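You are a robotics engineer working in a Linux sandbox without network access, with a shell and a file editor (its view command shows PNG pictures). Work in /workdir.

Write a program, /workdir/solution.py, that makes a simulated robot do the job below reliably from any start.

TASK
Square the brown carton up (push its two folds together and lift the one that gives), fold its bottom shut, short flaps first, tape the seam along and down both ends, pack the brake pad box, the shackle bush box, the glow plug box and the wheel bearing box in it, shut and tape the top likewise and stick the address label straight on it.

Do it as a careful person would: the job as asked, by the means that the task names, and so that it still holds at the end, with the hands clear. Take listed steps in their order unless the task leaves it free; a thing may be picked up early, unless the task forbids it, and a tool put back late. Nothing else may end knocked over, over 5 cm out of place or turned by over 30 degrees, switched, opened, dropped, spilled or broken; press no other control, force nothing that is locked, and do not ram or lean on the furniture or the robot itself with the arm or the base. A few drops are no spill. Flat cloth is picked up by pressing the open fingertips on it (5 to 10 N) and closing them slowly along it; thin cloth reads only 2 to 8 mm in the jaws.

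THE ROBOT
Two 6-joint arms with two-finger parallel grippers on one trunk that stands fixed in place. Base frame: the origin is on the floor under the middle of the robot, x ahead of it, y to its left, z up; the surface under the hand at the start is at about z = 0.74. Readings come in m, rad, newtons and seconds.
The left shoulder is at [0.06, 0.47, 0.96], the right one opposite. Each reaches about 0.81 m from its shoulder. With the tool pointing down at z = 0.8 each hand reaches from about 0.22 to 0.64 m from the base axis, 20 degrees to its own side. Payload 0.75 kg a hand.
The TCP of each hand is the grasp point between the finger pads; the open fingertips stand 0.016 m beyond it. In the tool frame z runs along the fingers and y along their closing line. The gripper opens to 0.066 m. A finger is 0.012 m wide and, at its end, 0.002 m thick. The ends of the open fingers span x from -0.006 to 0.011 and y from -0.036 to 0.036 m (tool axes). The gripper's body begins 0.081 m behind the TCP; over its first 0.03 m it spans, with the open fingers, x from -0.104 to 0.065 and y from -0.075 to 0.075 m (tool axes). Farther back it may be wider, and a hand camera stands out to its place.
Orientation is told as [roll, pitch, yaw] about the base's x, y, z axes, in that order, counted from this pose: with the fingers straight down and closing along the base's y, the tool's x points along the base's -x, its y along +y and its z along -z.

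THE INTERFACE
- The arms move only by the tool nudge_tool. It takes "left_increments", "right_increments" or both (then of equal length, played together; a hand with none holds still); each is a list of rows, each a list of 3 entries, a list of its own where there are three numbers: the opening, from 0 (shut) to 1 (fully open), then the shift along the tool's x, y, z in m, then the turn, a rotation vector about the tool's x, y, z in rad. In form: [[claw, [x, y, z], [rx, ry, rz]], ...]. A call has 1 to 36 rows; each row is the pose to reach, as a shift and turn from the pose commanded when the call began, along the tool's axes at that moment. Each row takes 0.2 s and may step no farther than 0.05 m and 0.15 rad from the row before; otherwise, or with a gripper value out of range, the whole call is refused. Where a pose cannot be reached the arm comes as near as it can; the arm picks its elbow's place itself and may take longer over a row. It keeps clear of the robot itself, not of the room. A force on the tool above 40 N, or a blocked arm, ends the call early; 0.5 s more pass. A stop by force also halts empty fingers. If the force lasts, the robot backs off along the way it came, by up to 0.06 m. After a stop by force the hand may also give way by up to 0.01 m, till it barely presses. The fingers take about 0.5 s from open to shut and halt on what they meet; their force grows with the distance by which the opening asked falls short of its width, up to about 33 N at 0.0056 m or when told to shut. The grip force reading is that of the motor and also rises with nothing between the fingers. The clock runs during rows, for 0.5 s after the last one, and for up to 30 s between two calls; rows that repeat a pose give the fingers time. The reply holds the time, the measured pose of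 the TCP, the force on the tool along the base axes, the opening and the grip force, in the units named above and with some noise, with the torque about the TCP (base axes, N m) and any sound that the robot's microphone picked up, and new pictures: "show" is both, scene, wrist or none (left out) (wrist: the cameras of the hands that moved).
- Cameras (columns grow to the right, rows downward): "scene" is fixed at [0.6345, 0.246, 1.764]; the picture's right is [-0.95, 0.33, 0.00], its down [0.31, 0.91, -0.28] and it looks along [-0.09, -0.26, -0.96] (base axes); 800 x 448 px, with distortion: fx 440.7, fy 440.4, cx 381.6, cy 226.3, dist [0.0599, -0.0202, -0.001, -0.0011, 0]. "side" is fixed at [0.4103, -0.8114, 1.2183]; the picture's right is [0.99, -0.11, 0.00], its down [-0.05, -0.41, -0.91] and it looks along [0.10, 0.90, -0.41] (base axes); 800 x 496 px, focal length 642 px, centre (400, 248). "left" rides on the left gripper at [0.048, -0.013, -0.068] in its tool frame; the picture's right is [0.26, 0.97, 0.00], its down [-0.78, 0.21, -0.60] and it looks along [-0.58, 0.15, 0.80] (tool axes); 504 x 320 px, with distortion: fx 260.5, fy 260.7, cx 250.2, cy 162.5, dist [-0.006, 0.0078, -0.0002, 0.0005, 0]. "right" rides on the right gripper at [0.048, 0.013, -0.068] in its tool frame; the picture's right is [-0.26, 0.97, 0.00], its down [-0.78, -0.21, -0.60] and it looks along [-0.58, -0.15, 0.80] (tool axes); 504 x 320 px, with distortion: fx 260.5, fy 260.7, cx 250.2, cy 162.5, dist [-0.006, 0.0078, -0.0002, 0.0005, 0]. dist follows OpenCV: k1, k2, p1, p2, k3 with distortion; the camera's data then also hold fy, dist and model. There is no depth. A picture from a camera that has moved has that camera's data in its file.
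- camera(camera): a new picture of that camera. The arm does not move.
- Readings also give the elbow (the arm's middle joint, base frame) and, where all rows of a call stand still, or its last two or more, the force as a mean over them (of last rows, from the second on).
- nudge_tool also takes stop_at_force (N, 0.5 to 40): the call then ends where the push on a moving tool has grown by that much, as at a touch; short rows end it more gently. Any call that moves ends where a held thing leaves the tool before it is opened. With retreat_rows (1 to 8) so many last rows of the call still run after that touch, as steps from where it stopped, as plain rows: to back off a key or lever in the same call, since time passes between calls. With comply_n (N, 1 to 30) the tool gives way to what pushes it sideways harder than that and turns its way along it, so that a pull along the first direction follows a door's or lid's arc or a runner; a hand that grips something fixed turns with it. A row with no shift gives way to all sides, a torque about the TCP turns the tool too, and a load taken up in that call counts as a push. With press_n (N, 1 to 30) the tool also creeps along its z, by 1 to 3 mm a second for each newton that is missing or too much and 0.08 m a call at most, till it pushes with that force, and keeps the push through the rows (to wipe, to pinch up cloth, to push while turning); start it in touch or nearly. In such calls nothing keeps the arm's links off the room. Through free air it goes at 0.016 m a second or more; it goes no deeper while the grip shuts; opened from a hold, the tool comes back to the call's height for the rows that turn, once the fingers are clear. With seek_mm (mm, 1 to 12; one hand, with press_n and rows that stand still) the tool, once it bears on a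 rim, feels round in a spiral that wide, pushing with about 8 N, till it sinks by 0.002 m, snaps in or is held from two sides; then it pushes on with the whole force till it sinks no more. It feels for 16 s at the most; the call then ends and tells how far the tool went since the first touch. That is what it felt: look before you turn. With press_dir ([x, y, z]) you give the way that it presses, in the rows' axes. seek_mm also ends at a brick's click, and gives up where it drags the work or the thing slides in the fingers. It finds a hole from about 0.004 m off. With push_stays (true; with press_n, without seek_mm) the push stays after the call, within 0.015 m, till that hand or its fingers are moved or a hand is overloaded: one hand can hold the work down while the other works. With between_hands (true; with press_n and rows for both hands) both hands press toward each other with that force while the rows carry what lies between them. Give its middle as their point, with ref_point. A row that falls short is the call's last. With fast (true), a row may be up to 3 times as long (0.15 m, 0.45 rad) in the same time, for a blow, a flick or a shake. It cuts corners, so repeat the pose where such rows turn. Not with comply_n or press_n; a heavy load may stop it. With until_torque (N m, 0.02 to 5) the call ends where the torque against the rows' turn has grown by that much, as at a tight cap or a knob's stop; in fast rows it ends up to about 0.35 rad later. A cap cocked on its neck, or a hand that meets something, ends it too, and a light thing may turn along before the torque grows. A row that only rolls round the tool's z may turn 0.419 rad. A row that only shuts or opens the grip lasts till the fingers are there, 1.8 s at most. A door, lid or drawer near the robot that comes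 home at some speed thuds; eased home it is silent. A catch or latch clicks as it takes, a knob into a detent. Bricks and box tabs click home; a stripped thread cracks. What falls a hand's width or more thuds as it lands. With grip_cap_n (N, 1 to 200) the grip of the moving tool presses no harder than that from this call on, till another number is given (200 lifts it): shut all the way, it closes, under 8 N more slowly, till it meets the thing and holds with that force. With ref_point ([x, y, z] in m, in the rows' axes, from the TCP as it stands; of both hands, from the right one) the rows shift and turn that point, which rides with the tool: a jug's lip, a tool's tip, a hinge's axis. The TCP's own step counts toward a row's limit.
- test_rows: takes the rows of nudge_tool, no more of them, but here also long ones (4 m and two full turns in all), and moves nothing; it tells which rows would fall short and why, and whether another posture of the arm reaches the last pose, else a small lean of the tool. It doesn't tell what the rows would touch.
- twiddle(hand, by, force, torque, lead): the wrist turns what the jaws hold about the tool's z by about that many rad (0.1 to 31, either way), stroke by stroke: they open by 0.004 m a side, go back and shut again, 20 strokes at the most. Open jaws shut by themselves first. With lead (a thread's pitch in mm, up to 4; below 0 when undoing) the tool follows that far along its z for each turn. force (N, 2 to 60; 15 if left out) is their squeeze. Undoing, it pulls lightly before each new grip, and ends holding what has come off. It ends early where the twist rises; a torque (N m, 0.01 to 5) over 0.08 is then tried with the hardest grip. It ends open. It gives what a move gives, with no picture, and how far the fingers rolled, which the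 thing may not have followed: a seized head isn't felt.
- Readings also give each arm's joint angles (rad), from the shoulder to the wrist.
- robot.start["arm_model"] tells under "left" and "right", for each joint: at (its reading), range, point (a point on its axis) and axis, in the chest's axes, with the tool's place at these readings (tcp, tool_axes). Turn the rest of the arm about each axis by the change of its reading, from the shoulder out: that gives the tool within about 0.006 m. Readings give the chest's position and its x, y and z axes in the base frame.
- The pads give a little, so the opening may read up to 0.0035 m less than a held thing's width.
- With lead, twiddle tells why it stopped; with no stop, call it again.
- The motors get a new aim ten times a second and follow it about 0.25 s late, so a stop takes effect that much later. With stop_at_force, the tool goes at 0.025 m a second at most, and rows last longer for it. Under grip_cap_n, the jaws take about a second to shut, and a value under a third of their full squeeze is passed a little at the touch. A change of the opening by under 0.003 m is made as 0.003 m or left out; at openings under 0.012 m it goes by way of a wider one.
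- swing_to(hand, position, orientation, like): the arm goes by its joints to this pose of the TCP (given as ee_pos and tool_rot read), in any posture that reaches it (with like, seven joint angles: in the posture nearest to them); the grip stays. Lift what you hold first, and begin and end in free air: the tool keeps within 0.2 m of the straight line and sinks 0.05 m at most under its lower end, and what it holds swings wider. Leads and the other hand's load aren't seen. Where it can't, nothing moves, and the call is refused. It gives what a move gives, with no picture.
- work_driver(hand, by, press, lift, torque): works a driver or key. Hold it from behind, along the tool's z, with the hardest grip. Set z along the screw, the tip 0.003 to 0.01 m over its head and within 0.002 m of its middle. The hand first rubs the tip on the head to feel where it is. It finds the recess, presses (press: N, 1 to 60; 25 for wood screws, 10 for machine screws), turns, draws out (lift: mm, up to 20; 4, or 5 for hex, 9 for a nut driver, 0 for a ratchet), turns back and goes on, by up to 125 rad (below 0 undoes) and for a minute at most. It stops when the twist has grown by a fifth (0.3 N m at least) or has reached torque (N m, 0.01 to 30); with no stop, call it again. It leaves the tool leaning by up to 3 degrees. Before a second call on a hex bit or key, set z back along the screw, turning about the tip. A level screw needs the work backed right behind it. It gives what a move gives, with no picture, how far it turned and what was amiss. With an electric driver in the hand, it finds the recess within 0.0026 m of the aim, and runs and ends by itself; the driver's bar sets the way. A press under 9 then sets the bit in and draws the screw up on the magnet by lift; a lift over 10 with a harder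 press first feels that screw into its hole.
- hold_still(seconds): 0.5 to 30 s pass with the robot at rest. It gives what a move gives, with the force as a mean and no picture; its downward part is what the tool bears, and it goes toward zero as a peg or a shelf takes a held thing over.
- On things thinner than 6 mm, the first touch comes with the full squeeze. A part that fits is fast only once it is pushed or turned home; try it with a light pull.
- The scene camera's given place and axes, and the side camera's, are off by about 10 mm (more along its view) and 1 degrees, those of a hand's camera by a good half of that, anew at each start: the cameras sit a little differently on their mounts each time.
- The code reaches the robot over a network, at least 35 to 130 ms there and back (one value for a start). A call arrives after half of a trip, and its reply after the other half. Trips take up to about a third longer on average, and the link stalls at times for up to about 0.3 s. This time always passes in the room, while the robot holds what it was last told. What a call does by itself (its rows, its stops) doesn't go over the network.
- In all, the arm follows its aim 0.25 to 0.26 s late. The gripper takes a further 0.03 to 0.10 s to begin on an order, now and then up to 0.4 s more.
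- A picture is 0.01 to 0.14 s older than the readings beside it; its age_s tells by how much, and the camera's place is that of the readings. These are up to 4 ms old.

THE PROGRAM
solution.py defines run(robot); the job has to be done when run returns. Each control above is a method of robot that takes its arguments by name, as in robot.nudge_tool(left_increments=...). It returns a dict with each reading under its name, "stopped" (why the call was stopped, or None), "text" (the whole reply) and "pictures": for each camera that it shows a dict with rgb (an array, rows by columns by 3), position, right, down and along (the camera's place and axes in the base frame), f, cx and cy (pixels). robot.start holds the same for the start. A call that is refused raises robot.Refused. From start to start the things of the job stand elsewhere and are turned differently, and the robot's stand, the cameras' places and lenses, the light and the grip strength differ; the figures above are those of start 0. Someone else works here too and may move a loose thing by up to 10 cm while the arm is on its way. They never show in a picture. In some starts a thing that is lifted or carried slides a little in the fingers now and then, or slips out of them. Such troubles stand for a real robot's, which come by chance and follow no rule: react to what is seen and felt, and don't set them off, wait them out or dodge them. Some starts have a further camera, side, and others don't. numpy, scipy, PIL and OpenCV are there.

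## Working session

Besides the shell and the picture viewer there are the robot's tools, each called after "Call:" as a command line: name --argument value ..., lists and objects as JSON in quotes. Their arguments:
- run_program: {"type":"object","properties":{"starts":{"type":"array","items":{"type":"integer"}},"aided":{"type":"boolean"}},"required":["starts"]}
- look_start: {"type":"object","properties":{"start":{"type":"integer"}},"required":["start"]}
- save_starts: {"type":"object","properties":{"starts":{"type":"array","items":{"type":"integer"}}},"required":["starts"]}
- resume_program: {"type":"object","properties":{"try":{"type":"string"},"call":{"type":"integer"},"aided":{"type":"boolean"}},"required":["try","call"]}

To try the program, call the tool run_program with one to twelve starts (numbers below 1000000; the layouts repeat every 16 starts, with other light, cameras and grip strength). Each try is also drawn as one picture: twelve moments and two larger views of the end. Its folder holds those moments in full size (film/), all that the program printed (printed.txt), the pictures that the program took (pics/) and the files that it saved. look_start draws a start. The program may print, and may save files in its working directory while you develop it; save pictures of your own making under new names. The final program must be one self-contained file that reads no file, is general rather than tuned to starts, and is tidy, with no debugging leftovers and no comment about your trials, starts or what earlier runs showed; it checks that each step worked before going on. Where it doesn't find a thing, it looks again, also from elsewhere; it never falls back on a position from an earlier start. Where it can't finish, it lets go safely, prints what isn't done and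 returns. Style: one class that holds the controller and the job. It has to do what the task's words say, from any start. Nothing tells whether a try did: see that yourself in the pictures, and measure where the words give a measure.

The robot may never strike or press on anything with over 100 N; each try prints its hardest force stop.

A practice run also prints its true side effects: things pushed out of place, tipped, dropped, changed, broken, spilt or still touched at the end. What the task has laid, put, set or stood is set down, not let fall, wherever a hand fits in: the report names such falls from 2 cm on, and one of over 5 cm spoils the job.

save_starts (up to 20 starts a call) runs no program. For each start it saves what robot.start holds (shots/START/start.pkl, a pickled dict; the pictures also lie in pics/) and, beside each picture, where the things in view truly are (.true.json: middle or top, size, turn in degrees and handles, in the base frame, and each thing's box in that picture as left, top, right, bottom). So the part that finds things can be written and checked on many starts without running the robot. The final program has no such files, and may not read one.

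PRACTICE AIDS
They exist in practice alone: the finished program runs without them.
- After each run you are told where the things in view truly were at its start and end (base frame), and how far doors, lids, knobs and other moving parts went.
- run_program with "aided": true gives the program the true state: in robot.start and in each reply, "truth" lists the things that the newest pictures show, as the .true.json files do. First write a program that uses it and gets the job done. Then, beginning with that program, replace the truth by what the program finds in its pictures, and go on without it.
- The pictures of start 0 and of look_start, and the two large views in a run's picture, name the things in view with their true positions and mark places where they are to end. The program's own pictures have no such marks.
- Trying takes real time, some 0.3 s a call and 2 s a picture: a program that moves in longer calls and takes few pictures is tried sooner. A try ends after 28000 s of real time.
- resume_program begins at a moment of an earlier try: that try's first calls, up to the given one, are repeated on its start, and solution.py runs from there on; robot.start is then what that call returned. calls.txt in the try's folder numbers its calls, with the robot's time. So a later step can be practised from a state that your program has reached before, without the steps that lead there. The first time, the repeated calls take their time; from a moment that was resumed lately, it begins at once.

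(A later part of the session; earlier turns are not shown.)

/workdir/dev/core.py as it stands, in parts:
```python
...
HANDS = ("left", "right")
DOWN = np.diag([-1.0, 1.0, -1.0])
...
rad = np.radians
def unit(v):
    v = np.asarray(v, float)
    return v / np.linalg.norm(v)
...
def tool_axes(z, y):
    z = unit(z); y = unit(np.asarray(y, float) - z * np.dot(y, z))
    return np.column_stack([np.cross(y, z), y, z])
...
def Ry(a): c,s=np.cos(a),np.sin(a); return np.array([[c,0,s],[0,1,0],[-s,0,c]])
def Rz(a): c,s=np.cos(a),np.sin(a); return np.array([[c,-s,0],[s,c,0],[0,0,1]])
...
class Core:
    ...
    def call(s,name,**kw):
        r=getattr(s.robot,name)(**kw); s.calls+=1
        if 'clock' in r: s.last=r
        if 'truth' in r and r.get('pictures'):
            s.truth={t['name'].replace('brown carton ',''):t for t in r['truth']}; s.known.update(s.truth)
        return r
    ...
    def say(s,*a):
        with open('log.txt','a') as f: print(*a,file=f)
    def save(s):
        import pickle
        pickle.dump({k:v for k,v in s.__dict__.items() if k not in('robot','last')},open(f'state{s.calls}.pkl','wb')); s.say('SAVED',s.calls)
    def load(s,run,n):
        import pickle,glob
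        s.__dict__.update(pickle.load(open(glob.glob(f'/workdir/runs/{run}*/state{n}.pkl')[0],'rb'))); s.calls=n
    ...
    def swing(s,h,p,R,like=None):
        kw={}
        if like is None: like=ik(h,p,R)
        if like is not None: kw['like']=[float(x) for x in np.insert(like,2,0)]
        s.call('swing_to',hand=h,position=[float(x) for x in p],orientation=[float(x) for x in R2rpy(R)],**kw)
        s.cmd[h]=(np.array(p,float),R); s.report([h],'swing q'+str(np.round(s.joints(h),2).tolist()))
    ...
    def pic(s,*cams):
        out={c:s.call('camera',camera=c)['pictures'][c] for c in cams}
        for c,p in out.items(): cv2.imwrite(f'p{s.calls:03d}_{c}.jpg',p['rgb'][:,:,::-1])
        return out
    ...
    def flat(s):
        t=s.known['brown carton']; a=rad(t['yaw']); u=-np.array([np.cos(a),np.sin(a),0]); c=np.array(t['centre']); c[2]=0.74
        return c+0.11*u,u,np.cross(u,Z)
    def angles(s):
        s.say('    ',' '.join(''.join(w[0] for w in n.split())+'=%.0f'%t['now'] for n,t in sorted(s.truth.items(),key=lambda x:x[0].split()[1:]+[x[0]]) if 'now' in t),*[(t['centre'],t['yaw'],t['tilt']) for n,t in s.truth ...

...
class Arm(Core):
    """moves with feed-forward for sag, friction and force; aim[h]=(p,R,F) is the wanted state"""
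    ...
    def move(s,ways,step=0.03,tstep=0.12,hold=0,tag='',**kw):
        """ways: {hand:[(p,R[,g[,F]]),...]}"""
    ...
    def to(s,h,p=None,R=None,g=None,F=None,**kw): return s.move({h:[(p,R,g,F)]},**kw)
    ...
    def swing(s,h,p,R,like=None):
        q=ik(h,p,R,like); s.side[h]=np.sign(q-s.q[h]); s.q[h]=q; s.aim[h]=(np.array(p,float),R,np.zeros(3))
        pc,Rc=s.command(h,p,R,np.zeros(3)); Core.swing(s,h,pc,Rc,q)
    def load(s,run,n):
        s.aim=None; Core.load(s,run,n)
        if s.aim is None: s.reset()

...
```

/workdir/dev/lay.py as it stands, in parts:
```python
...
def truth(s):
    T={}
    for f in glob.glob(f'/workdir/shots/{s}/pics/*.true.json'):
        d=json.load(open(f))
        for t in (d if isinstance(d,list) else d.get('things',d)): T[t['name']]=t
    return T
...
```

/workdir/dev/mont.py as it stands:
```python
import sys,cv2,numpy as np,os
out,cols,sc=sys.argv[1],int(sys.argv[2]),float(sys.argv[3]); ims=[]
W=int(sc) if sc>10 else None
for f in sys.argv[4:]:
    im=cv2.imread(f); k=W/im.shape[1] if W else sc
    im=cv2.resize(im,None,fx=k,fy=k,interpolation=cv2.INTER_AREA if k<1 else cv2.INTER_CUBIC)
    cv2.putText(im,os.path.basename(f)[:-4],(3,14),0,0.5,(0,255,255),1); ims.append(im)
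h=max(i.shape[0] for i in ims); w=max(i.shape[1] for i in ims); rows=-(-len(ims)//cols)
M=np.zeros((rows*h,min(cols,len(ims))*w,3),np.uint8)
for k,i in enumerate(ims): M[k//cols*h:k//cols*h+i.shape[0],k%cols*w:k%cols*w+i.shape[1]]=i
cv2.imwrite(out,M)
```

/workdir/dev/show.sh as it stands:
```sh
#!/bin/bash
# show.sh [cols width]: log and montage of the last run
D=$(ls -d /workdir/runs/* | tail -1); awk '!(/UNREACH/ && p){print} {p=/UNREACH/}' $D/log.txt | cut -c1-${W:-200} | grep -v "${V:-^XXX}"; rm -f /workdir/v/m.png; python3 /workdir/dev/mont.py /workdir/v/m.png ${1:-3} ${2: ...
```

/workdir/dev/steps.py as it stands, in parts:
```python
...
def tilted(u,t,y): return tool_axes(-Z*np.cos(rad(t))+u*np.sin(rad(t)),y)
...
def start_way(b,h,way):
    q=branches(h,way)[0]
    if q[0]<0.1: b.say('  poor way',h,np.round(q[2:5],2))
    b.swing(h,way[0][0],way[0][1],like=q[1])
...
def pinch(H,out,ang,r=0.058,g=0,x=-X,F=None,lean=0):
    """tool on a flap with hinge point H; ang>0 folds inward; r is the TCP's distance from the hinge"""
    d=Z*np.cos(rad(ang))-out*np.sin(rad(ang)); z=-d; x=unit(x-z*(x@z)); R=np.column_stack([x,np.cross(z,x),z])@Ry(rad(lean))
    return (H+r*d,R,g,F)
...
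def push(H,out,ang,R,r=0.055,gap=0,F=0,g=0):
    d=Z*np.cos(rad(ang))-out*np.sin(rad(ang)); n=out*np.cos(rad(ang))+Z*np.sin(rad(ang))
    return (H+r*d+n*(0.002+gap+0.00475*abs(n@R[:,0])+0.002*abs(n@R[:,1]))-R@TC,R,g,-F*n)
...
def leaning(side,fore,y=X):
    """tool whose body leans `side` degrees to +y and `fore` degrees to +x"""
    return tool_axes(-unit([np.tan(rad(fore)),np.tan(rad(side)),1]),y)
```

Call:
resume_program --try "061_start12" --call 62 --aided true

```text
start 12: the program ran to its end; ended at 188 s after 18 calls; force stops 0; side effects: carton right bottom is still touched; picture: runs/062_start12/film.png
truly, at the start (base frame, m): brown carton middle [0.455, -0.025, 0.742], turned -90.0 degrees; brake pad box middle [0.33, 0.177, 0.759], turned -94.0 degrees; brown carton inside top [0.41, -0.025, 0.818], turned -90.0 degrees; shackle bush box middle [0.678, 0.224, 0.76], turned 68.0 degrees; glow plug box middle [0.415, 0.177, 0.752], turned -91.0 degrees; wheel bearing box middle [0.542, 0.268, 0.751], turned 94.0 degrees; address label middle [0.39, 0.317, 0.815], turned -90.0 degrees; brown carton front bottom flap middle [0.366, -0.025, 0.742], turned to 0.0 degrees (shut 90.0, open 0.0); brown carton left bottom flap middle [0.37, 0.01, 0.748], turned to 0.0 degrees (shut 90.0, open 0.0); brown carton back bottom flap middle [0.366, -0.175, 0.751], turned to 0.0 degrees (shut 90.0, open 0.0); brown carton left wall middle [0.455, 0.01, 0.748], turned to 2.0 degrees (shut 90.0, open 0.0); brown carton back wall middle [0.455, -0.175, 0.751], turned to 178.0 degrees (shut 90.0, open 0.0); brown carton right bottom flap middle [0.37, -0.21, 0.744], turned to -0.0 degrees (shut 90.0, open 0.0); brown carton right wall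 middle [0.455, -0.21, 0.744], turned to 2.0 degrees (shut 90.0, open 0.0); brown carton left top flap middle [0.54, 0.01, 0.748], turned to 0.0 degrees (shut 90.0, open 0.0); brown carton front top flap middle [0.544, -0.025, 0.742], turned to 0.0 degrees (shut 90.0, open 0.0)
truly, at the end (base frame, m): brown carton middle [0.528, 0.001, 0.866], turned 165.0 degrees; brake pad box middle [0.33, 0.177, 0.759], turned -94.0 degrees; brown carton inside top [0.508, -0.073, 0.911], turned 165.0 degrees; shackle bush box middle [0.678, 0.224, 0.76], turned 68.0 degrees; glow plug box middle [0.415, 0.177, 0.752], turned -91.0 degrees; wheel bearing box middle [0.542, 0.268, 0.751], turned 94.0 degrees; address label middle [0.39, 0.317, 0.815], turned -90.0 degrees; brown carton right bottom flap middle [0.433, -0.055, 0.914], turned to 89.1 degrees (shut 90.0, open 0.0); brown carton back bottom flap middle [0.477, -0.165, 0.95], turned to -30.9 degrees (shut 90.0, open 0.0); brown carton right wall middle [0.397, -0.043, 0.866], turned to 87.5 degrees (shut 90.0, open 0.0); brown carton back wall middle [0.482, -0.146, 0.866], turned to 92.5 degrees (shut 90.0, open 0.0); brown carton right top flap middle [0.397, -0.043, 0.782], turned to 0.0 degrees (shut 90.0, open 0.0); brown carton back top flap middle [0.482, -0.145, 0.778], turned to 1.6 degrees (shut 90.0, open 0.0); brown carton front bottom flap middle [0.532, 0.017, 0.952], turned to -25.8 degrees (shut 90.0, open 0.0); brown carton left bottom flap middle [0.587, -0.094, 0.94], turned to 44.9 degrees (shut 90.0, open 0.0); brown carton front top flap middle [0.528, 0.0, 0.778], turned to 1.5 degrees (shut 90.0, open 0.0)
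truly, parts that move: brown carton front bottom flap turns from 90 (shut) to 0 (open) degrees: 0 at the start, -33.7 to 0 on the way, -25.8 at the end; brown carton left bottom flap turns from 90 (shut) to 0 (open) degrees: 0 at the start, 0 to 102.1 on the way, 44.9 at the end; brown carton back bottom flap turns from 90 (shut) to 0 (open) degrees: 0 at the start, -31 to 0 on the way, -30.9 at the end; brown carton left wall turns from 90 (shut) to 0 (open) degrees: 2 at the start, 2 to 92.5 on the way, 73.9 at the end; brown carton back wall turns from 90 (shut) to 0 (open) degrees: 178 at the start, 87.5 to 178 on the way, 92.5 at the end; brown carton right bottom flap turns from 90 (shut) to 0 (open) degrees: -0 at the start, -0 to 106 on the way, 89.1 at the end; brown carton right wall turns from 90 (shut) to 0 (open) degrees: 2 at the start, 2 to 92.5 on the way, 87.5 at the end; brown carton left top flap turns from 90 (shut) to 0 (open) degrees: 0 at the start, 0 to 0 on the way, 0 at the end
```

```bash
cd /workdir; bash dev/show.sh 3 520
```

```text
[ 0.         -0.68199836  0.7313537 ] [-0.          0.68199836  0.7313537 ]
63 t173  l:[0.297,-0.016,1.028] e[1,-2,-2] F[2,-6,1] o0.066 r:[0.433,-0.261,1.03] e[-1,-1,-1] F[6,1,1] o0.066
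[array([0.46, 0.77, 0.09]), array([0.46, 0.77, 0.09])]
64 t176 swing q[0.71,0.34,1.52,0.82,0.86,1.86] l:[0.396,0.035,1.002] e[1,0,-2] F[0,0,1] o0.066
[array([0.93, 0.88, 0.05]), array([0.56, 0.88, 0.05])]
65 t179 swing q[0.03,0.01,1.98,0.87,1.27,1.28] r:[0.397,-0.312,1.003] e[1,0,-1] F[5,0,0] o0.066
66 t180  l:[0.397,0.008,0.954] e[1,1,-2] F[-6,4,0] o0.066 r:[0.396,-0.284,0.958] e[0,0,2] F[1,0,2] o0.066
     bbf=-31 fbf=-29 lbf=52 rbf=54 btf=-1 ftf=2 bw=91 lw=89 rw=89 ([0.401, -0.062, 0.866], 178.0, 90)
SAVED 67
68 t182  l:[0.39,-0.046,0.979] e[-6,-4,0] F[-6,9,-1] o0.066 r:[0.396,-0.233,0.981] e[0,2,2] F[-4,-4,0] o0.066
     bbf=-22 fbf=-21 lbf=51 rbf=54 btf=-1 ftf=1 rtf=-0 bw=93 rw=87 ([0.489, -0.059, 0.899], -174.0, 91)
70 t183  l:[0.384,-0.069,0.974] e[-12,-7,-3] F[-6,7,-2] o0.066 r:[0.392,-0.207,0.977] e[-5,8,0] F[-4,-2,-1] o0.066
     bbf=-29 fbf=-26 lbf=45 rbf=50 btf=-1 rtf=0 bw=107 lw=73 rw=73 ([0.564, -0.012, 0.866], 165.0, 90)
72 t185  l:[0.388,-0.084,0.96] e[-8,-4,-7] F[-5,7,-1] o0.066 r:[0.392,-0.191,0.964] e[-4,5,-3] F[-4,-3,0] o0.066
     bbf=-29 fbf=-26 lbf=45 rbf=50 btf=-1 rtf=0 bw=107 lw=73 rw=73 ([0.564, -0.012, 0.866], 165.0, 90)
74 t186  l:[0.393,-0.1,0.946] e[-3,-3,-1] F[-4,6,4] o0.066 r:[0.393,-0.179,0.941] e[-3,1,-6] F[0,0,3] o0.066
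     bbf=-31 fbf=-26 lbf=45 rbf=65 btf=2 rtf=0 bw=106 lw=74 rw=74 ([0.559, -0.018, 0.871], 165.0, 92)
76 t188  l:[0.39,-0.105,0.926] e[-6,-3,-3] F[1,0,4] o0.066 r:[0.393,-0.177,0.923] e[-3,-2,-7] F[1,0,3] o0.066
     bbf=-31 fbf=-26 lbf=45 rbf=89 btf=2 ftf=2 rtf=0 bw=92 rw=88 ([0.528, 0.001, 0.866], 165.0, 90)
     bbf=-31 fbf=-26 lbf=45 rbf=89 btf=2 ftf=2 rtf=0 bw=92 rw=88 ([0.528, 0.001, 0.866], 165.0, 90)
SAVED 80
```

View /workdir/v/m.png

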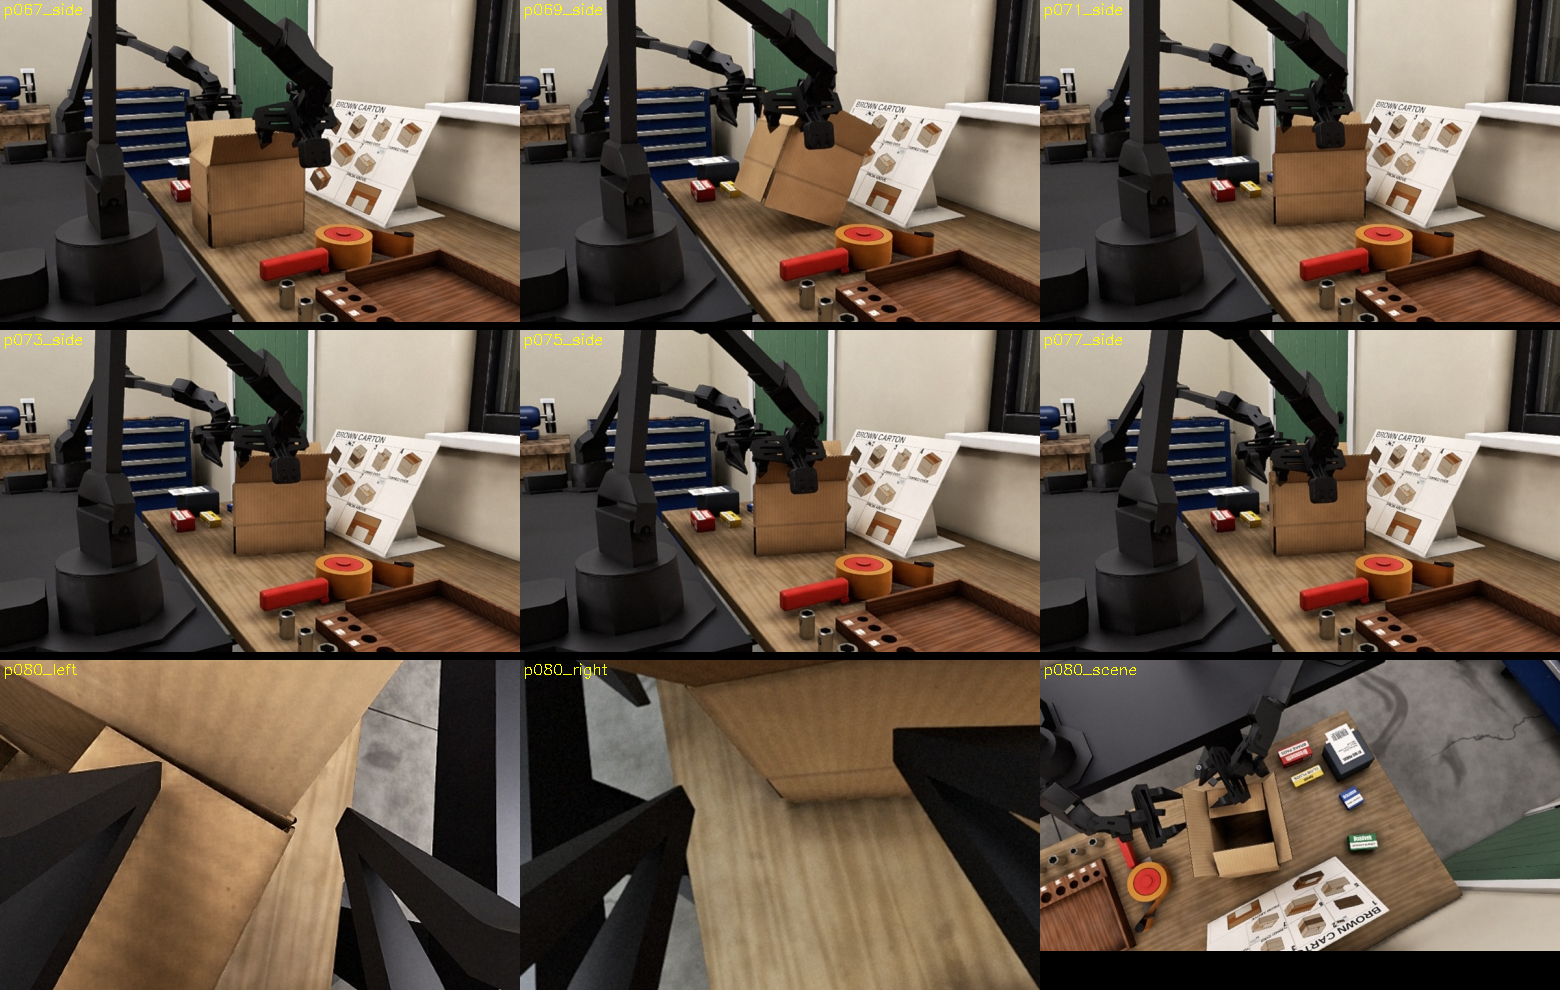

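```bash
cd /workdir; cat >> dev/steps.py <<'EOF'
def diamond3(b,u0,v0,look,top=133,wait=8,goal=(0.46,-0.23)):
    T=np.array([0.0095,0,0.016]); l0,r0=b.l0,b.r0
    def do(*w,step=0.012,**k): b.move({'left':[x[0] for x in w],'right':[x[1] for x in w]},step=step,hold=1,**k)
    B0=r0+0.15*u0; B0[2]=0.74; span=(l0-B0)@u0; B1=np.array([*goal,0.74]); a0=np.arctan2(u0[0],u0[1])
    def at(th,ps,tl,tr,F,k,out=0,dn=0):
        u=np.array([np.sin(a0*(1-k)),np.cos(a0*(1-k)),0]); v=np.cross(u,Z); B=B0+(B1-B0)*k
        t=rad(th-ps); ps=rad(ps)
        l=B+span*(u*np.cos(ps)+Z*np.sin(ps))+(l0[2]-0.74)*Z; r=B+0.15*(-u*np.cos(t)+Z*(np.sin(t)-0.045))-out*u
        RL=tilted(u,-tl,-v); RR=tilted(u,tr,v); d=unit(l-r)
        return (l-RL@T,RL,0,-F*d-dn*Z),(r-RR@T,RR,0,F*d)
    do(at(58,0,20,-3,2,0,dn=3),at(70,6,22,-2,2,0.1),at(85,18,24,0,2,0.3),at(100,30,27,2,2,0.6)); look()
    do(at(115,40,30,5,2,0.85),at(top,48,35,10,2,1)); look()
    b.call('hold_still',seconds=wait)
    do(at(120,38,30,6,1,1),at(110,22,26,2,1,1),at(105,8,24,0,1,1),at(102,0,24,0,0,1)); look()
    do(at(102,0,24,0,0,1,0.05),step=0.008); look()
    l,r=at(102,0,24,0,0,1,0.06)
    do(((l[0]+0.015*Y,*l[1:]),r),((l[0]+0.03*Y+0.12*Z,*l[1:]),(r[0]+0.08*Z,*r[1:])),step=0.03); look(); b.save()
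def stand(b,c0,goal,look):
    h='right'
    def at(a,k,depth=0.025,g=0,dz=0,pitch=0):
        A=Ry(rad(a)); c=np.array([*(c0[:2]+(np.array(goal)-c0[:2])*k),0.74+0.1255*np.sin(rad(a))+0.0765*np.cos(rad(a))+dz])
        z=Ry(rad(pitch))@X; R=tool_axes(z,np.cross(Y,z)); hinge=np.array([-0.0505,0,0.0755])
        return (c+A@(hinge-0.05*X-(0.008-depth+0.025)*z),A@R,g)
    up=lambda w,d:(w[0]+d*Z,*w[1:])
    pre=[up(at(0,0,-0.03,1,pitch=15),0.06),up(at(0,0,-0.03,1,pitch=15),-0.012),at(0,0,0.025,1,pitch=15)]
    way=[at(15,0.15,dz=0.012),at(30,0.35,dz=0.012),at(45,0.55,dz=0.012),at(60,0.75,dz=0.012),at(75,0.9,dz=0.012),at(90,1,dz=0.008),at(90,1,dz=-0.002)]
    start_way(b,h,pre+way)
    b.move({h:pre[1:]},step=0.02); b.move({h:[at(0,0,0.025,0,pitch=15)]},hold=3); look()
    b.move({h:way},step=0.02,tstep=0.08,hold=1); look()
    b.to(h,g=0.5,hold=2); b.to(h,b.aim[h][0]+0.045*Z); look(); b.save()
def cat(*ws): return {h:[w[h] for w in ws] for h in HANDS}
def centre(b):
    t=b.truth
    if 'back wall' in t: return (np.array(t['brown carton']['centre'])+t['back wall']['centre'])/2
    return (np.array(t['left wall']['centre'])+t['right wall']['centre'])/2
def fold_pair(b,c,half,look,stages,lean=47,F=4,r=0.055):
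    R={'left':leaning(lean,0,-X),'right':leaning(-lean,0,X)}; S={'left':Y,'right':-Y}
    def at(a,r=r,gap=0,F=F): return {h:push(c+half*S[h],S[h],a,R[h],r,gap,F) for h in HANDS}
    W=cat(at(0,0.11,0.06,0),at(0,r,0.02,0),at(0),at(50),at(90))
    for h in HANDS: b.to(h,g=0); start_way(b,h,W[h])
    b.move(cat(at(0,r,0.02,0))); b.save()
    for angs in stages:
        b.move(cat(*[at(a) for a in angs]),step=0.012,hold=1); look()
        if b.last['stopped']: break
    b.save(); return at
EOF
cat > solution.py <<'EOF'
import sys; sys.path.insert(0,'/workdir/dev')
from steps import *
def run(robot):
    b=Arm(robot); b.load('047',7); LF,u,v=b.flat()
    def look(*c): b.pic(*(c or ('side',))); b.angles()
    diamond3(b,u,v,look)
    c=np.array(b.truth['back wall']['centre']); b.say(c)
    b.swing('left',np.array([0.33,0.25,1.03]),DOWN)
    stand(b,c,(0.40,-0.13),look)
    c=centre(b); c[2]=0.912; b.say(c)
    b.to('right',b.aim['right'][0]+[-0.03,-0.17,0.02])
    at=fold_pair(b,c,0.1115,look,((0,20),(40,60),(80,100)))
    b.move(cat(at(80,F=2),at(60,F=1),at(45,gap=0.04,F=0)),step=0.02); look(); b.save()
EOF
```

```text
(no output)
```

Call:
resume_program --try "047_start12" --call 7 --aided true

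```text
start 12: the program ran to its end; ended at 72 s after 35 calls; force stops 0; side effects: none; picture: runs/063_start12/film.png
truly, at the start (base frame, m): brown carton middle [0.455, -0.025, 0.742], turned -90.0 degrees; brake pad box middle [0.33, 0.177, 0.759], turned -94.0 degrees; brown carton inside top [0.41, -0.025, 0.818], turned -90.0 degrees; shackle bush box middle [0.678, 0.224, 0.76], turned 68.0 degrees; glow plug box middle [0.415, 0.177, 0.752], turned -91.0 degrees; wheel bearing box middle [0.542, 0.268, 0.751], turned 94.0 degrees; address label middle [0.39, 0.317, 0.815], turned -90.0 degrees; brown carton front bottom flap middle [0.366, -0.025, 0.742], turned to 0.0 degrees (shut 90.0, open 0.0); brown carton left bottom flap middle [0.37, 0.01, 0.748], turned to 0.0 degrees (shut 90.0, open 0.0); brown carton back bottom flap middle [0.366, -0.175, 0.751], turned to 0.0 degrees (shut 90.0, open 0.0); brown carton left wall middle [0.455, 0.01, 0.748], turned to 2.0 degrees (shut 90.0, open 0.0); brown carton back wall middle [0.455, -0.175, 0.751], turned to 178.0 degrees (shut 90.0, open 0.0); brown carton right bottom flap middle [0.37, -0.21, 0.744], turned to -0.0 degrees (shut 90.0, open 0.0); brown carton right wall middle [0.455, -0.21, 0.744], turned to 2.0 degrees (shut 90.0, open 0.0); brown carton left top flap middle [0.54, 0.01, 0.748], turned to 0.0 degrees (shut 90.0, open 0.0); brown carton front top flap middle [0.544, -0.025, 0.742], turned to 0.0 degrees (shut 90.0, open 0.0)
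truly, at the end (base frame, m): brown carton middle [0.324, -0.094, 0.866], turned -91.0 degrees; brake pad box middle [0.33, 0.177, 0.759], turned -94.0 degrees; brown carton inside top [0.401, -0.095, 0.911], turned -91.0 degrees; shackle bush box middle [0.678, 0.224, 0.76], turned 68.0 degrees; glow plug box middle [0.415, 0.177, 0.752], turned -91.0 degrees; wheel bearing box middle [0.542, 0.268, 0.751], turned 94.0 degrees; address label middle [0.39, 0.317, 0.815], turned -90.0 degrees; brown carton left bottom flap middle [0.401, -0.017, 0.936], turned to 54.2 degrees (shut 90.0, open 0.0); brown carton right bottom flap middle [0.401, -0.181, 0.938], turned to 50.4 degrees (shut 90.0, open 0.0); brown carton left wall middle [0.403, 0.014, 0.866], turned to 87.3 degrees (shut 90.0, open 0.0); brown carton right wall middle [0.4, -0.21, 0.866], turned to 87.3 degrees (shut 90.0, open 0.0); brown carton back bottom flap middle [0.479, -0.103, 0.955], turned to -1.3 degrees (shut 90.0, open 0.0); brown carton front bottom flap middle [0.323, -0.094, 0.955], turned to -1.5 degrees (shut 90.0, open 0.0); brown carton back wall middle [0.478, -0.103, 0.866], turned to 92.7 degrees (shut 90.0, open 0.0); brown carton left top flap middle [0.403, 0.014, 0.782], turned to -0.0 degrees (shut 90.0, open 0.0); brown carton right top flap middle [0.399, -0.21, 0.782], turned to -0.0 degrees (shut 90.0, open 0.0)
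truly, parts that move: brown carton front bottom flap turns from 90 (shut) to 0 (open) degrees: 0 at the start, -1.5 to 0.7 on the way, -1.5 at the end; brown carton left bottom flap turns from 90 (shut) to 0 (open) degrees: 0 at the start, 0 to 106.6 on the way, 54.2 at the end; brown carton back bottom flap turns from 90 (shut) to 0 (open) degrees: 0 at the start, -8.7 to 0 on the way, -1.3 at the end; brown carton left wall turns from 90 (shut) to 0 (open) degrees: 2 at the start, 2 to 132.5 on the way, 87.3 at the end; brown carton back wall turns from 90 (shut) to 0 (open) degrees: 178 at the start, 47.5 to 178 on the way, 92.7 at the end; brown carton right bottom flap turns from 90 (shut) to 0 (open) degrees: -0 at the start, -0 to 99.8 on the way, 50.4 at the end; brown carton right wall turns from 90 (shut) to 0 (open) degrees: 2 at the start, 2 to 132.5 on the way, 87.3 at the end; brown carton left top flap turns from 90 (shut) to 0 (open) degrees: 0 at the start, 0 to 0 on the way, -0 at the end
```

```bash
cd /workdir; bash dev/show.sh 4 400
```

```text
8 t18  l:[0.462,0.025,0.864] e[4,4,-1] F[-6,10,1] o0.000 r:[0.46,-0.254,0.887] e[1,1,-3] F[7,1,0] o0.000
     bbf=0 lbf=0 rbf=-0 btf=-0 ltf=-0 rtf=-0 bw=82 lw=98 rw=98 ([0.463, -0.087, 0.799], -92.0, 32)
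10 t20  l:[0.462,-0.056,0.919] e[2,3,-1] F[-8,12,0] o0.000 r:[0.46,-0.253,0.895] e[0,3,-2] F[7,2,-2] o0.000
     bbf=0 lbf=0 rbf=-0 btf=-0 ltf=-0 rtf=-0 bw=48 lw=132 rw=132 ([0.463, -0.143, 0.828], -92.0, 52)
13 t34  l:[0.475,0.031,0.754] e[15,16,2] F[-9,15,11] o0.000 r:[0.471,-0.225,0.896] e[11,-17,0] F[-6,-9,3] o0.000
     bbf=0 fbf=0 lbf=0 rbf=-0 btf=-0 ltf=-0 rtf=-0 bw=82 lw=98 rw=98 ([0.472, -0.119, 0.744], -94.0, 1)
15 t36  l:[0.475,0.031,0.754] e[15,16,2] F[-6,11,10] o0.000 r:[0.462,-0.258,0.892] e[2,0,-4] F[6,4,-1] o0.000
     bbf=0 fbf=0 lbf=0 rbf=-0 btf=0 ltf=-0 rtf=-0 bw=92 lw=88 rw=88 ([0.471, -0.125, 0.742], -94.0, 0)
17 t38  l:[0.461,0.043,0.873] e[1,-2,1] F[3,-2,-3] o0.000 r:[0.463,-0.268,0.974] e[3,0,-2] F[2,2,-2] o0.000
     bbf=0 fbf=0 lbf=0 rbf=-0 btf=0 ltf=-0 rtf=-0 bw=92 lw=88 rw=88 ([0.471, -0.125, 0.742], -94.0, 0)
SAVED 18
[ 0.471 -0.131  0.895]
19 t40 swing q[0.68,-0.03,1.71,0.0,1.47,0.68] l:[0.33,0.25,1.028] e[-1,0,-2] F[3,-4,1] o0.000
20 t42 swing q[1.4,0.26,2.11,-1.5,1.27,0.76] r:[0.309,-0.131,0.967] e[0,0,-1] F[2,5,-2] o0.000
21 t44  r:[0.364,-0.13,0.894] e[1,2,0] F[-2,-4,2] o0.066
22 t46  r:[0.368,-0.122,0.911] e[5,9,17] F[-2,-2,14] o0.004
     bbf=-9 fbf=1 lbf=0 rbf=-0 btf=0 ltf=-0 rtf=-0 bw=90 lw=90 rw=90 ([0.472, -0.125, 0.742], -94.0, 0)
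24 t52  r:[0.474,-0.13,0.978] e[-1,0,7] F[1,1,0] o0.002
     bbf=-2 fbf=1 lbf=0 rbf=-0 btf=0 rtf=-0 bw=93 lw=87 rw=87 ([0.322, -0.091, 0.879], -93.0, 89)
26 t54  r:[0.475,-0.13,0.975] e[-1,0,3] F[4,4,2] o0.033
27 t55  r:[0.475,-0.128,1.016] e[0,2,-1] F[-9,-6,-3] o0.033
     bbf=-1 fbf=1 lbf=0 rbf=-0 btf=0 rtf=-0 bw=94 lw=86 rw=86 ([0.325, -0.088, 0.866], -91.0, 90)
SAVED 28
[ 0.402  -0.0945  0.912 ]
29 t57  r:[0.444,-0.3,1.037] e[-2,0,0] F[6,4,2] o0.033
30 t58  l:[0.33,0.252,1.029] e[0,2,-1] F[1,-2,0] o0.000
31 t60 swing q[0.59,0.21,1.62,0.83,0.97,1.79] l:[0.402,0.096,1.029] e[0,-1,-1] F[-5,4,-2] o0.000
32 t61  r:[0.443,-0.3,1.036] e[-3,0,-1] F[5,3,0] o0.000
33 t63 swing q[0.11,0.0,1.89,0.87,1.28,1.4] r:[0.402,-0.286,1.029] e[0,0,0] F[5,1,0] o0.000
34 t64  l:[0.401,0.055,0.974] e[-1,-2,0] F[-5,4,0] o0.000 r:[0.402,-0.246,0.971] e[-1,1,-3] F[0,0,2] o0.000
SAVED 34
35 t66  l:[0.406,0.018,0.972] e[4,1,-1] F[-4,9,1] o0.000 r:[0.403,-0.206,0.97] e[1,0,-2] F[-5,-6,1] o0.000
     bbf=-1 fbf=1 lbf=17 rbf=18 ltf=-0 rtf=-0 bw=94 lw=86 rw=86 ([0.324, -0.091, 0.866], -91.0, 90)
37 t68  l:[0.406,-0.012,0.95] e[4,2,0] F[-4,9,4] o0.000 r:[0.404,-0.176,0.95] e[3,-1,0] F[-2,-5,3] o0.000
     bbf=-1 fbf=-1 lbf=57 rbf=53 ltf=-0 rtf=-0 bw=94 lw=86 rw=86 ([0.324, -0.091, 0.866], -91.0, 90)
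39 t70  l:[0.402,-0.022,0.912] e[0,1,-4] F[1,-1,5] o0.000 r:[0.401,-0.168,0.912] e[-1,-2,-3] F[2,1,6] o0.000
     bbf=-1 fbf=-2 lbf=107 rbf=100 ltf=-0 rtf=-0 bw=92 lw=88 rw=88 ([0.323, -0.094, 0.866], -91.0, 90)
SAVED 40
41 t71  l:[0.403,0.026,0.986] e[1,3,-2] F[5,-6,-1] o0.000 r:[0.403,-0.212,0.988] e[1,-1,-1] F[0,0,-4] o0.000
     bbf=-1 fbf=-2 lbf=54 rbf=50 ltf=-0 rtf=-0 bw=93 lw=87 rw=87 ([0.324, -0.094, 0.866], -91.0, 90)
SAVED 42
```

View /workdir/v/m.png

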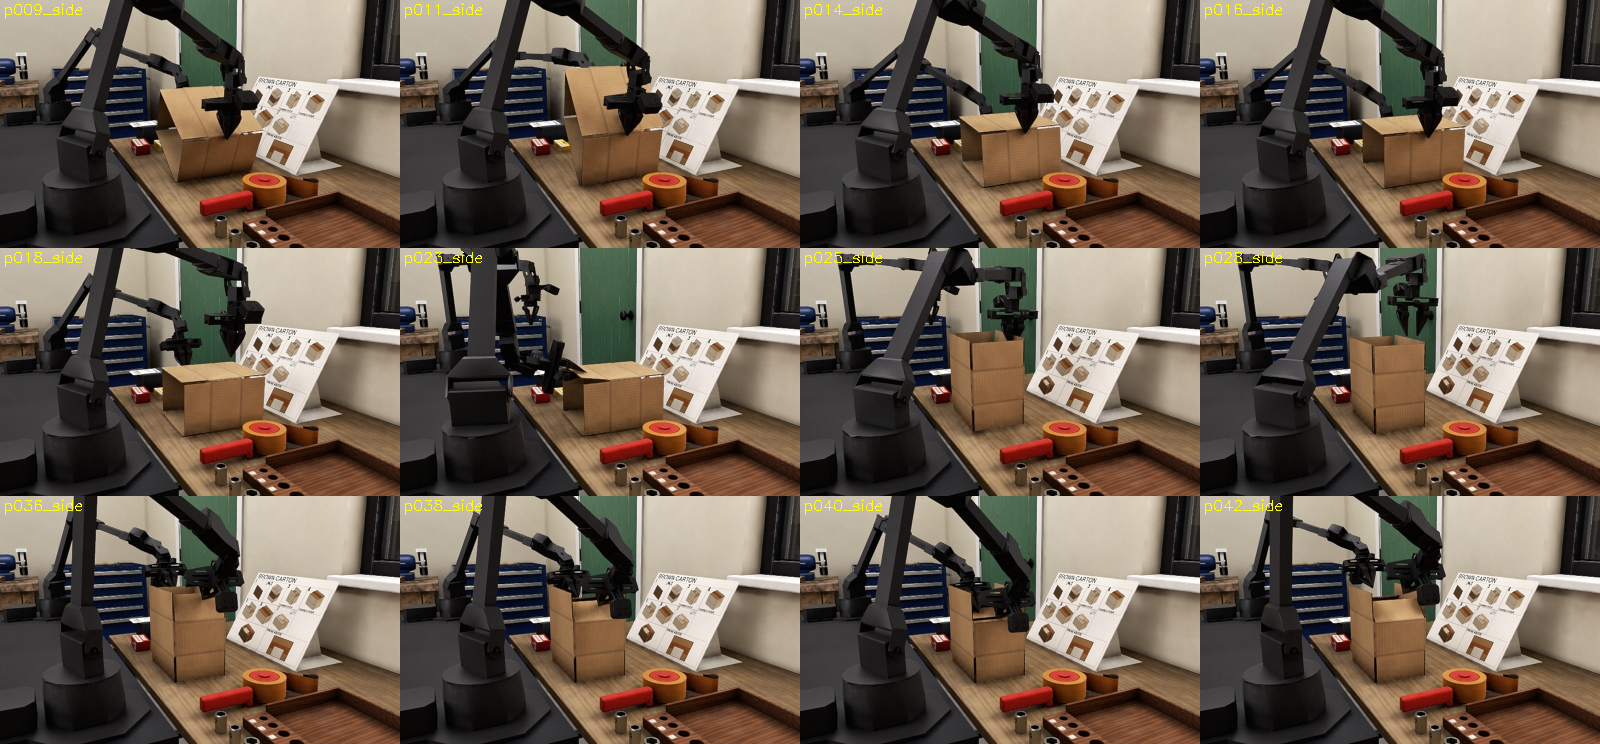

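```bash
cd /workdir; cat >> dev/steps.py <<'EOF'
def quarter(b,c,goal,look):
    h='right'
    def at(k,dz=0,g=0):
        A=Rz(rad(-90*k)); cc=np.array([*(c[:2]+(np.array(goal)-c[:2])*k),0.916+dz])
        return pinch(cc+A@X*0.077,A@X,0,g=g,x=-A@Y)
    W=[at(0,0.05,0.7),at(0,0,0.7),at(0),at(0,0.008),at(0.33,0.008),at(0.66,0.008),at(1,0.008),at(1,-0.002)]
    b.to(h,g=0.7); start_way(b,h,W); b.move({h:W[1:2]}); b.move({h:W[2:3]},hold=3); b.move({h:W[3:]},step=0.02,tstep=0.08,hold=1)
    b.to(h,g=0.5,hold=2); b.to(h,b.aim[h][0]+0.045*Z); look(); b.save()
EOF
cat > solution.py <<'EOF'
import sys; sys.path.insert(0,'/workdir/dev')
from steps import *
def run(robot):
    b=Arm(robot); b.load('063',42)
    def look(*c): b.pic(*(c or ('side',))); b.angles()
    b.move({h:[(b.aim[h][0]+0.06*Z+(0.15*Y if h=='left' else -0.05*Y),None)] for h in HANDS})
    quarter(b,centre(b),(0.41,-0.13),look)
    c=centre(b); c[2]=0.9165; b.say(c)
    b.to('right',b.aim['right'][0]+[0,-0.08,0.02])
    at=fold_pair(b,c,0.0765,look,((0,10),(20,),(30,40),(60,75),(90,)),F=6)
    look('scene','left','right')
EOF
```

```text
(no output)
```

Call:
resume_program --try "063_start12" --call 42 --aided true

```text
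start 12: the program crashed; ended at 75 s after 2 calls; force stops 0; side effects: none; picture: runs/064_start12/film.png
truly, at the start (base frame, m): brown carton middle [0.455, -0.025, 0.742], turned -90.0 degrees; brake pad box middle [0.33, 0.177, 0.759], turned -94.0 degrees; brown carton inside top [0.41, -0.025, 0.818], turned -90.0 degrees; shackle bush box middle [0.678, 0.224, 0.76], turned 68.0 degrees; glow plug box middle [0.415, 0.177, 0.752], turned -91.0 degrees; wheel bearing box middle [0.542, 0.268, 0.751], turned 94.0 degrees; address label middle [0.39, 0.317, 0.815], turned -90.0 degrees; brown carton front bottom flap middle [0.366, -0.025, 0.742], turned to 0.0 degrees (shut 90.0, open 0.0); brown carton left bottom flap middle [0.37, 0.01, 0.748], turned to 0.0 degrees (shut 90.0, open 0.0); brown carton back bottom flap middle [0.366, -0.175, 0.751], turned to 0.0 degrees (shut 90.0, open 0.0); brown carton left wall middle [0.455, 0.01, 0.748], turned to 2.0 degrees (shut 90.0, open 0.0); brown carton back wall middle [0.455, -0.175, 0.751], turned to 178.0 degrees (shut 90.0, open 0.0); brown carton right bottom flap middle [0.37, -0.21, 0.744], turned to -0.0 degrees (shut 90.0, open 0.0); brown carton right wall middle [0.455, -0.21, 0.744], turned to 2.0 degrees (shut 90.0, open 0.0); brown carton left top flap middle [0.54, 0.01, 0.748], turned to 0.0 degrees (shut 90.0, open 0.0); brown carton front top flap middle [0.544, -0.025, 0.742], turned to 0.0 degrees (shut 90.0, open 0.0)
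truly, at the end (base frame, m): brown carton middle [0.324, -0.094, 0.866], turned -91.0 degrees; brake pad box middle [0.33, 0.177, 0.759], turned -94.0 degrees; brown carton inside top [0.401, -0.095, 0.911], turned -91.0 degrees; shackle bush box middle [0.678, 0.224, 0.76], turned 68.0 degrees; glow plug box middle [0.415, 0.177, 0.752], turned -91.0 degrees; wheel bearing box middle [0.542, 0.268, 0.751], turned 94.0 degrees; address label middle [0.39, 0.317, 0.815], turned -90.0 degrees; brown carton right bottom flap middle [0.401, -0.181, 0.938], turned to 50.4 degrees (shut 90.0, open 0.0); brown carton right wall middle [0.4, -0.21, 0.866], turned to 87.3 degrees (shut 90.0, open 0.0); brown carton back bottom flap middle [0.479, -0.103, 0.955], turned to -1.3 degrees (shut 90.0, open 0.0); brown carton front bottom flap middle [0.323, -0.094, 0.955], turned to -1.5 degrees (shut 90.0, open 0.0); brown carton left bottom flap middle [0.401, -0.017, 0.936], turned to 54.2 degrees (shut 90.0, open 0.0); brown carton left wall middle [0.403, 0.014, 0.866], turned to 87.3 degrees (shut 90.0, open 0.0); brown carton back wall middle [0.478, -0.103, 0.866], turned to 92.7 degrees (shut 90.0, open 0.0); brown carton right top flap middle [0.399, -0.21, 0.782], turned to -0.0 degrees (shut 90.0, open 0.0); label feeder middle [0.416, 0.317, 0.777], turned -90.0 degrees
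truly, parts that move: brown carton front bottom flap turns from 90 (shut) to 0 (open) degrees: 0 at the start, -1.5 to 0.7 on the way, -1.5 at the end; brown carton left bottom flap turns from 90 (shut) to 0 (open) degrees: 0 at the start, 0 to 106.6 on the way, 54.2 at the end; brown carton back bottom flap turns from 90 (shut) to 0 (open) degrees: 0 at the start, -8.7 to 0 on the way, -1.3 at the end; brown carton left wall turns from 90 (shut) to 0 (open) degrees: 2 at the start, 2 to 132.5 on the way, 87.3 at the end; brown carton back wall turns from 90 (shut) to 0 (open) degrees: 178 at the start, 47.5 to 178 on the way, 92.7 at the end; brown carton right bottom flap turns from 90 (shut) to 0 (open) degrees: -0 at the start, -0 to 99.8 on the way, 50.4 at the end; brown carton right wall turns from 90 (shut) to 0 (open) degrees: 2 at the start, 2 to 132.5 on the way, 87.3 at the end; brown carton left top flap turns from 90 (shut) to 0 (open) degrees: 0 at the start, 0 to 0 on the way, -0 at the end
Traceback (most recent call last):
  File "solution.py", line 7, in run
    quarter(b,centre(b),(0.41,-0.13),look)
    ~~~~~~~^^^^^^^^^^^^^^^^^^^^^^^^^^^^^^^
  File "/workdir/dev/steps.py", line 169, in quarter
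    b.to(h,g=0.7); start_way(b,h,W); b.move({h:W[1:2]}); b.move({h:W[2:3]},hold=3); b.move({h:W[3:]},step=0.02,tstep=0.08,hold=1)
                   ~~~~~~~~~^^^^^^^
  File "/workdir/dev/steps.py", line 87, in start_way
    q=branches(h,way)[0]
      ~~~~~~~~~~~~~~~^^^
IndexError: list index out of range
```

```bash
cd /workdir; bash dev/show.sh 3 520
```

```text
43 t73  l:[0.401,0.173,1.048] e[-1,0,0] F[5,-2,1] o0.000 r:[0.403,-0.262,1.047] e[1,0,-1] F[1,0,-3] o0.000
44 t75  r:[0.404,-0.263,1.048] e[3,-1,0] F[2,0,-2] o0.046[ WARN:0@0.007] global loadsave.cpp:275 findDecoder imread_('/workdir/runs/064_start12/p[0-9]*.jpg'): can't open/read file: check file path/integrity
Traceback (most recent call last):
  File "/workdir/dev/mont.py", line 5, in <module>
    im=cv2.imread(f); k=W/im.shape[1] if W else sc
                          ^^^^^^^^
AttributeError: 'NoneType' object has no attribute 'shape'
```

View /workdir/v/m.png

```text
The path /workdir/v/m.png does not exist. Please provide a valid path.
```

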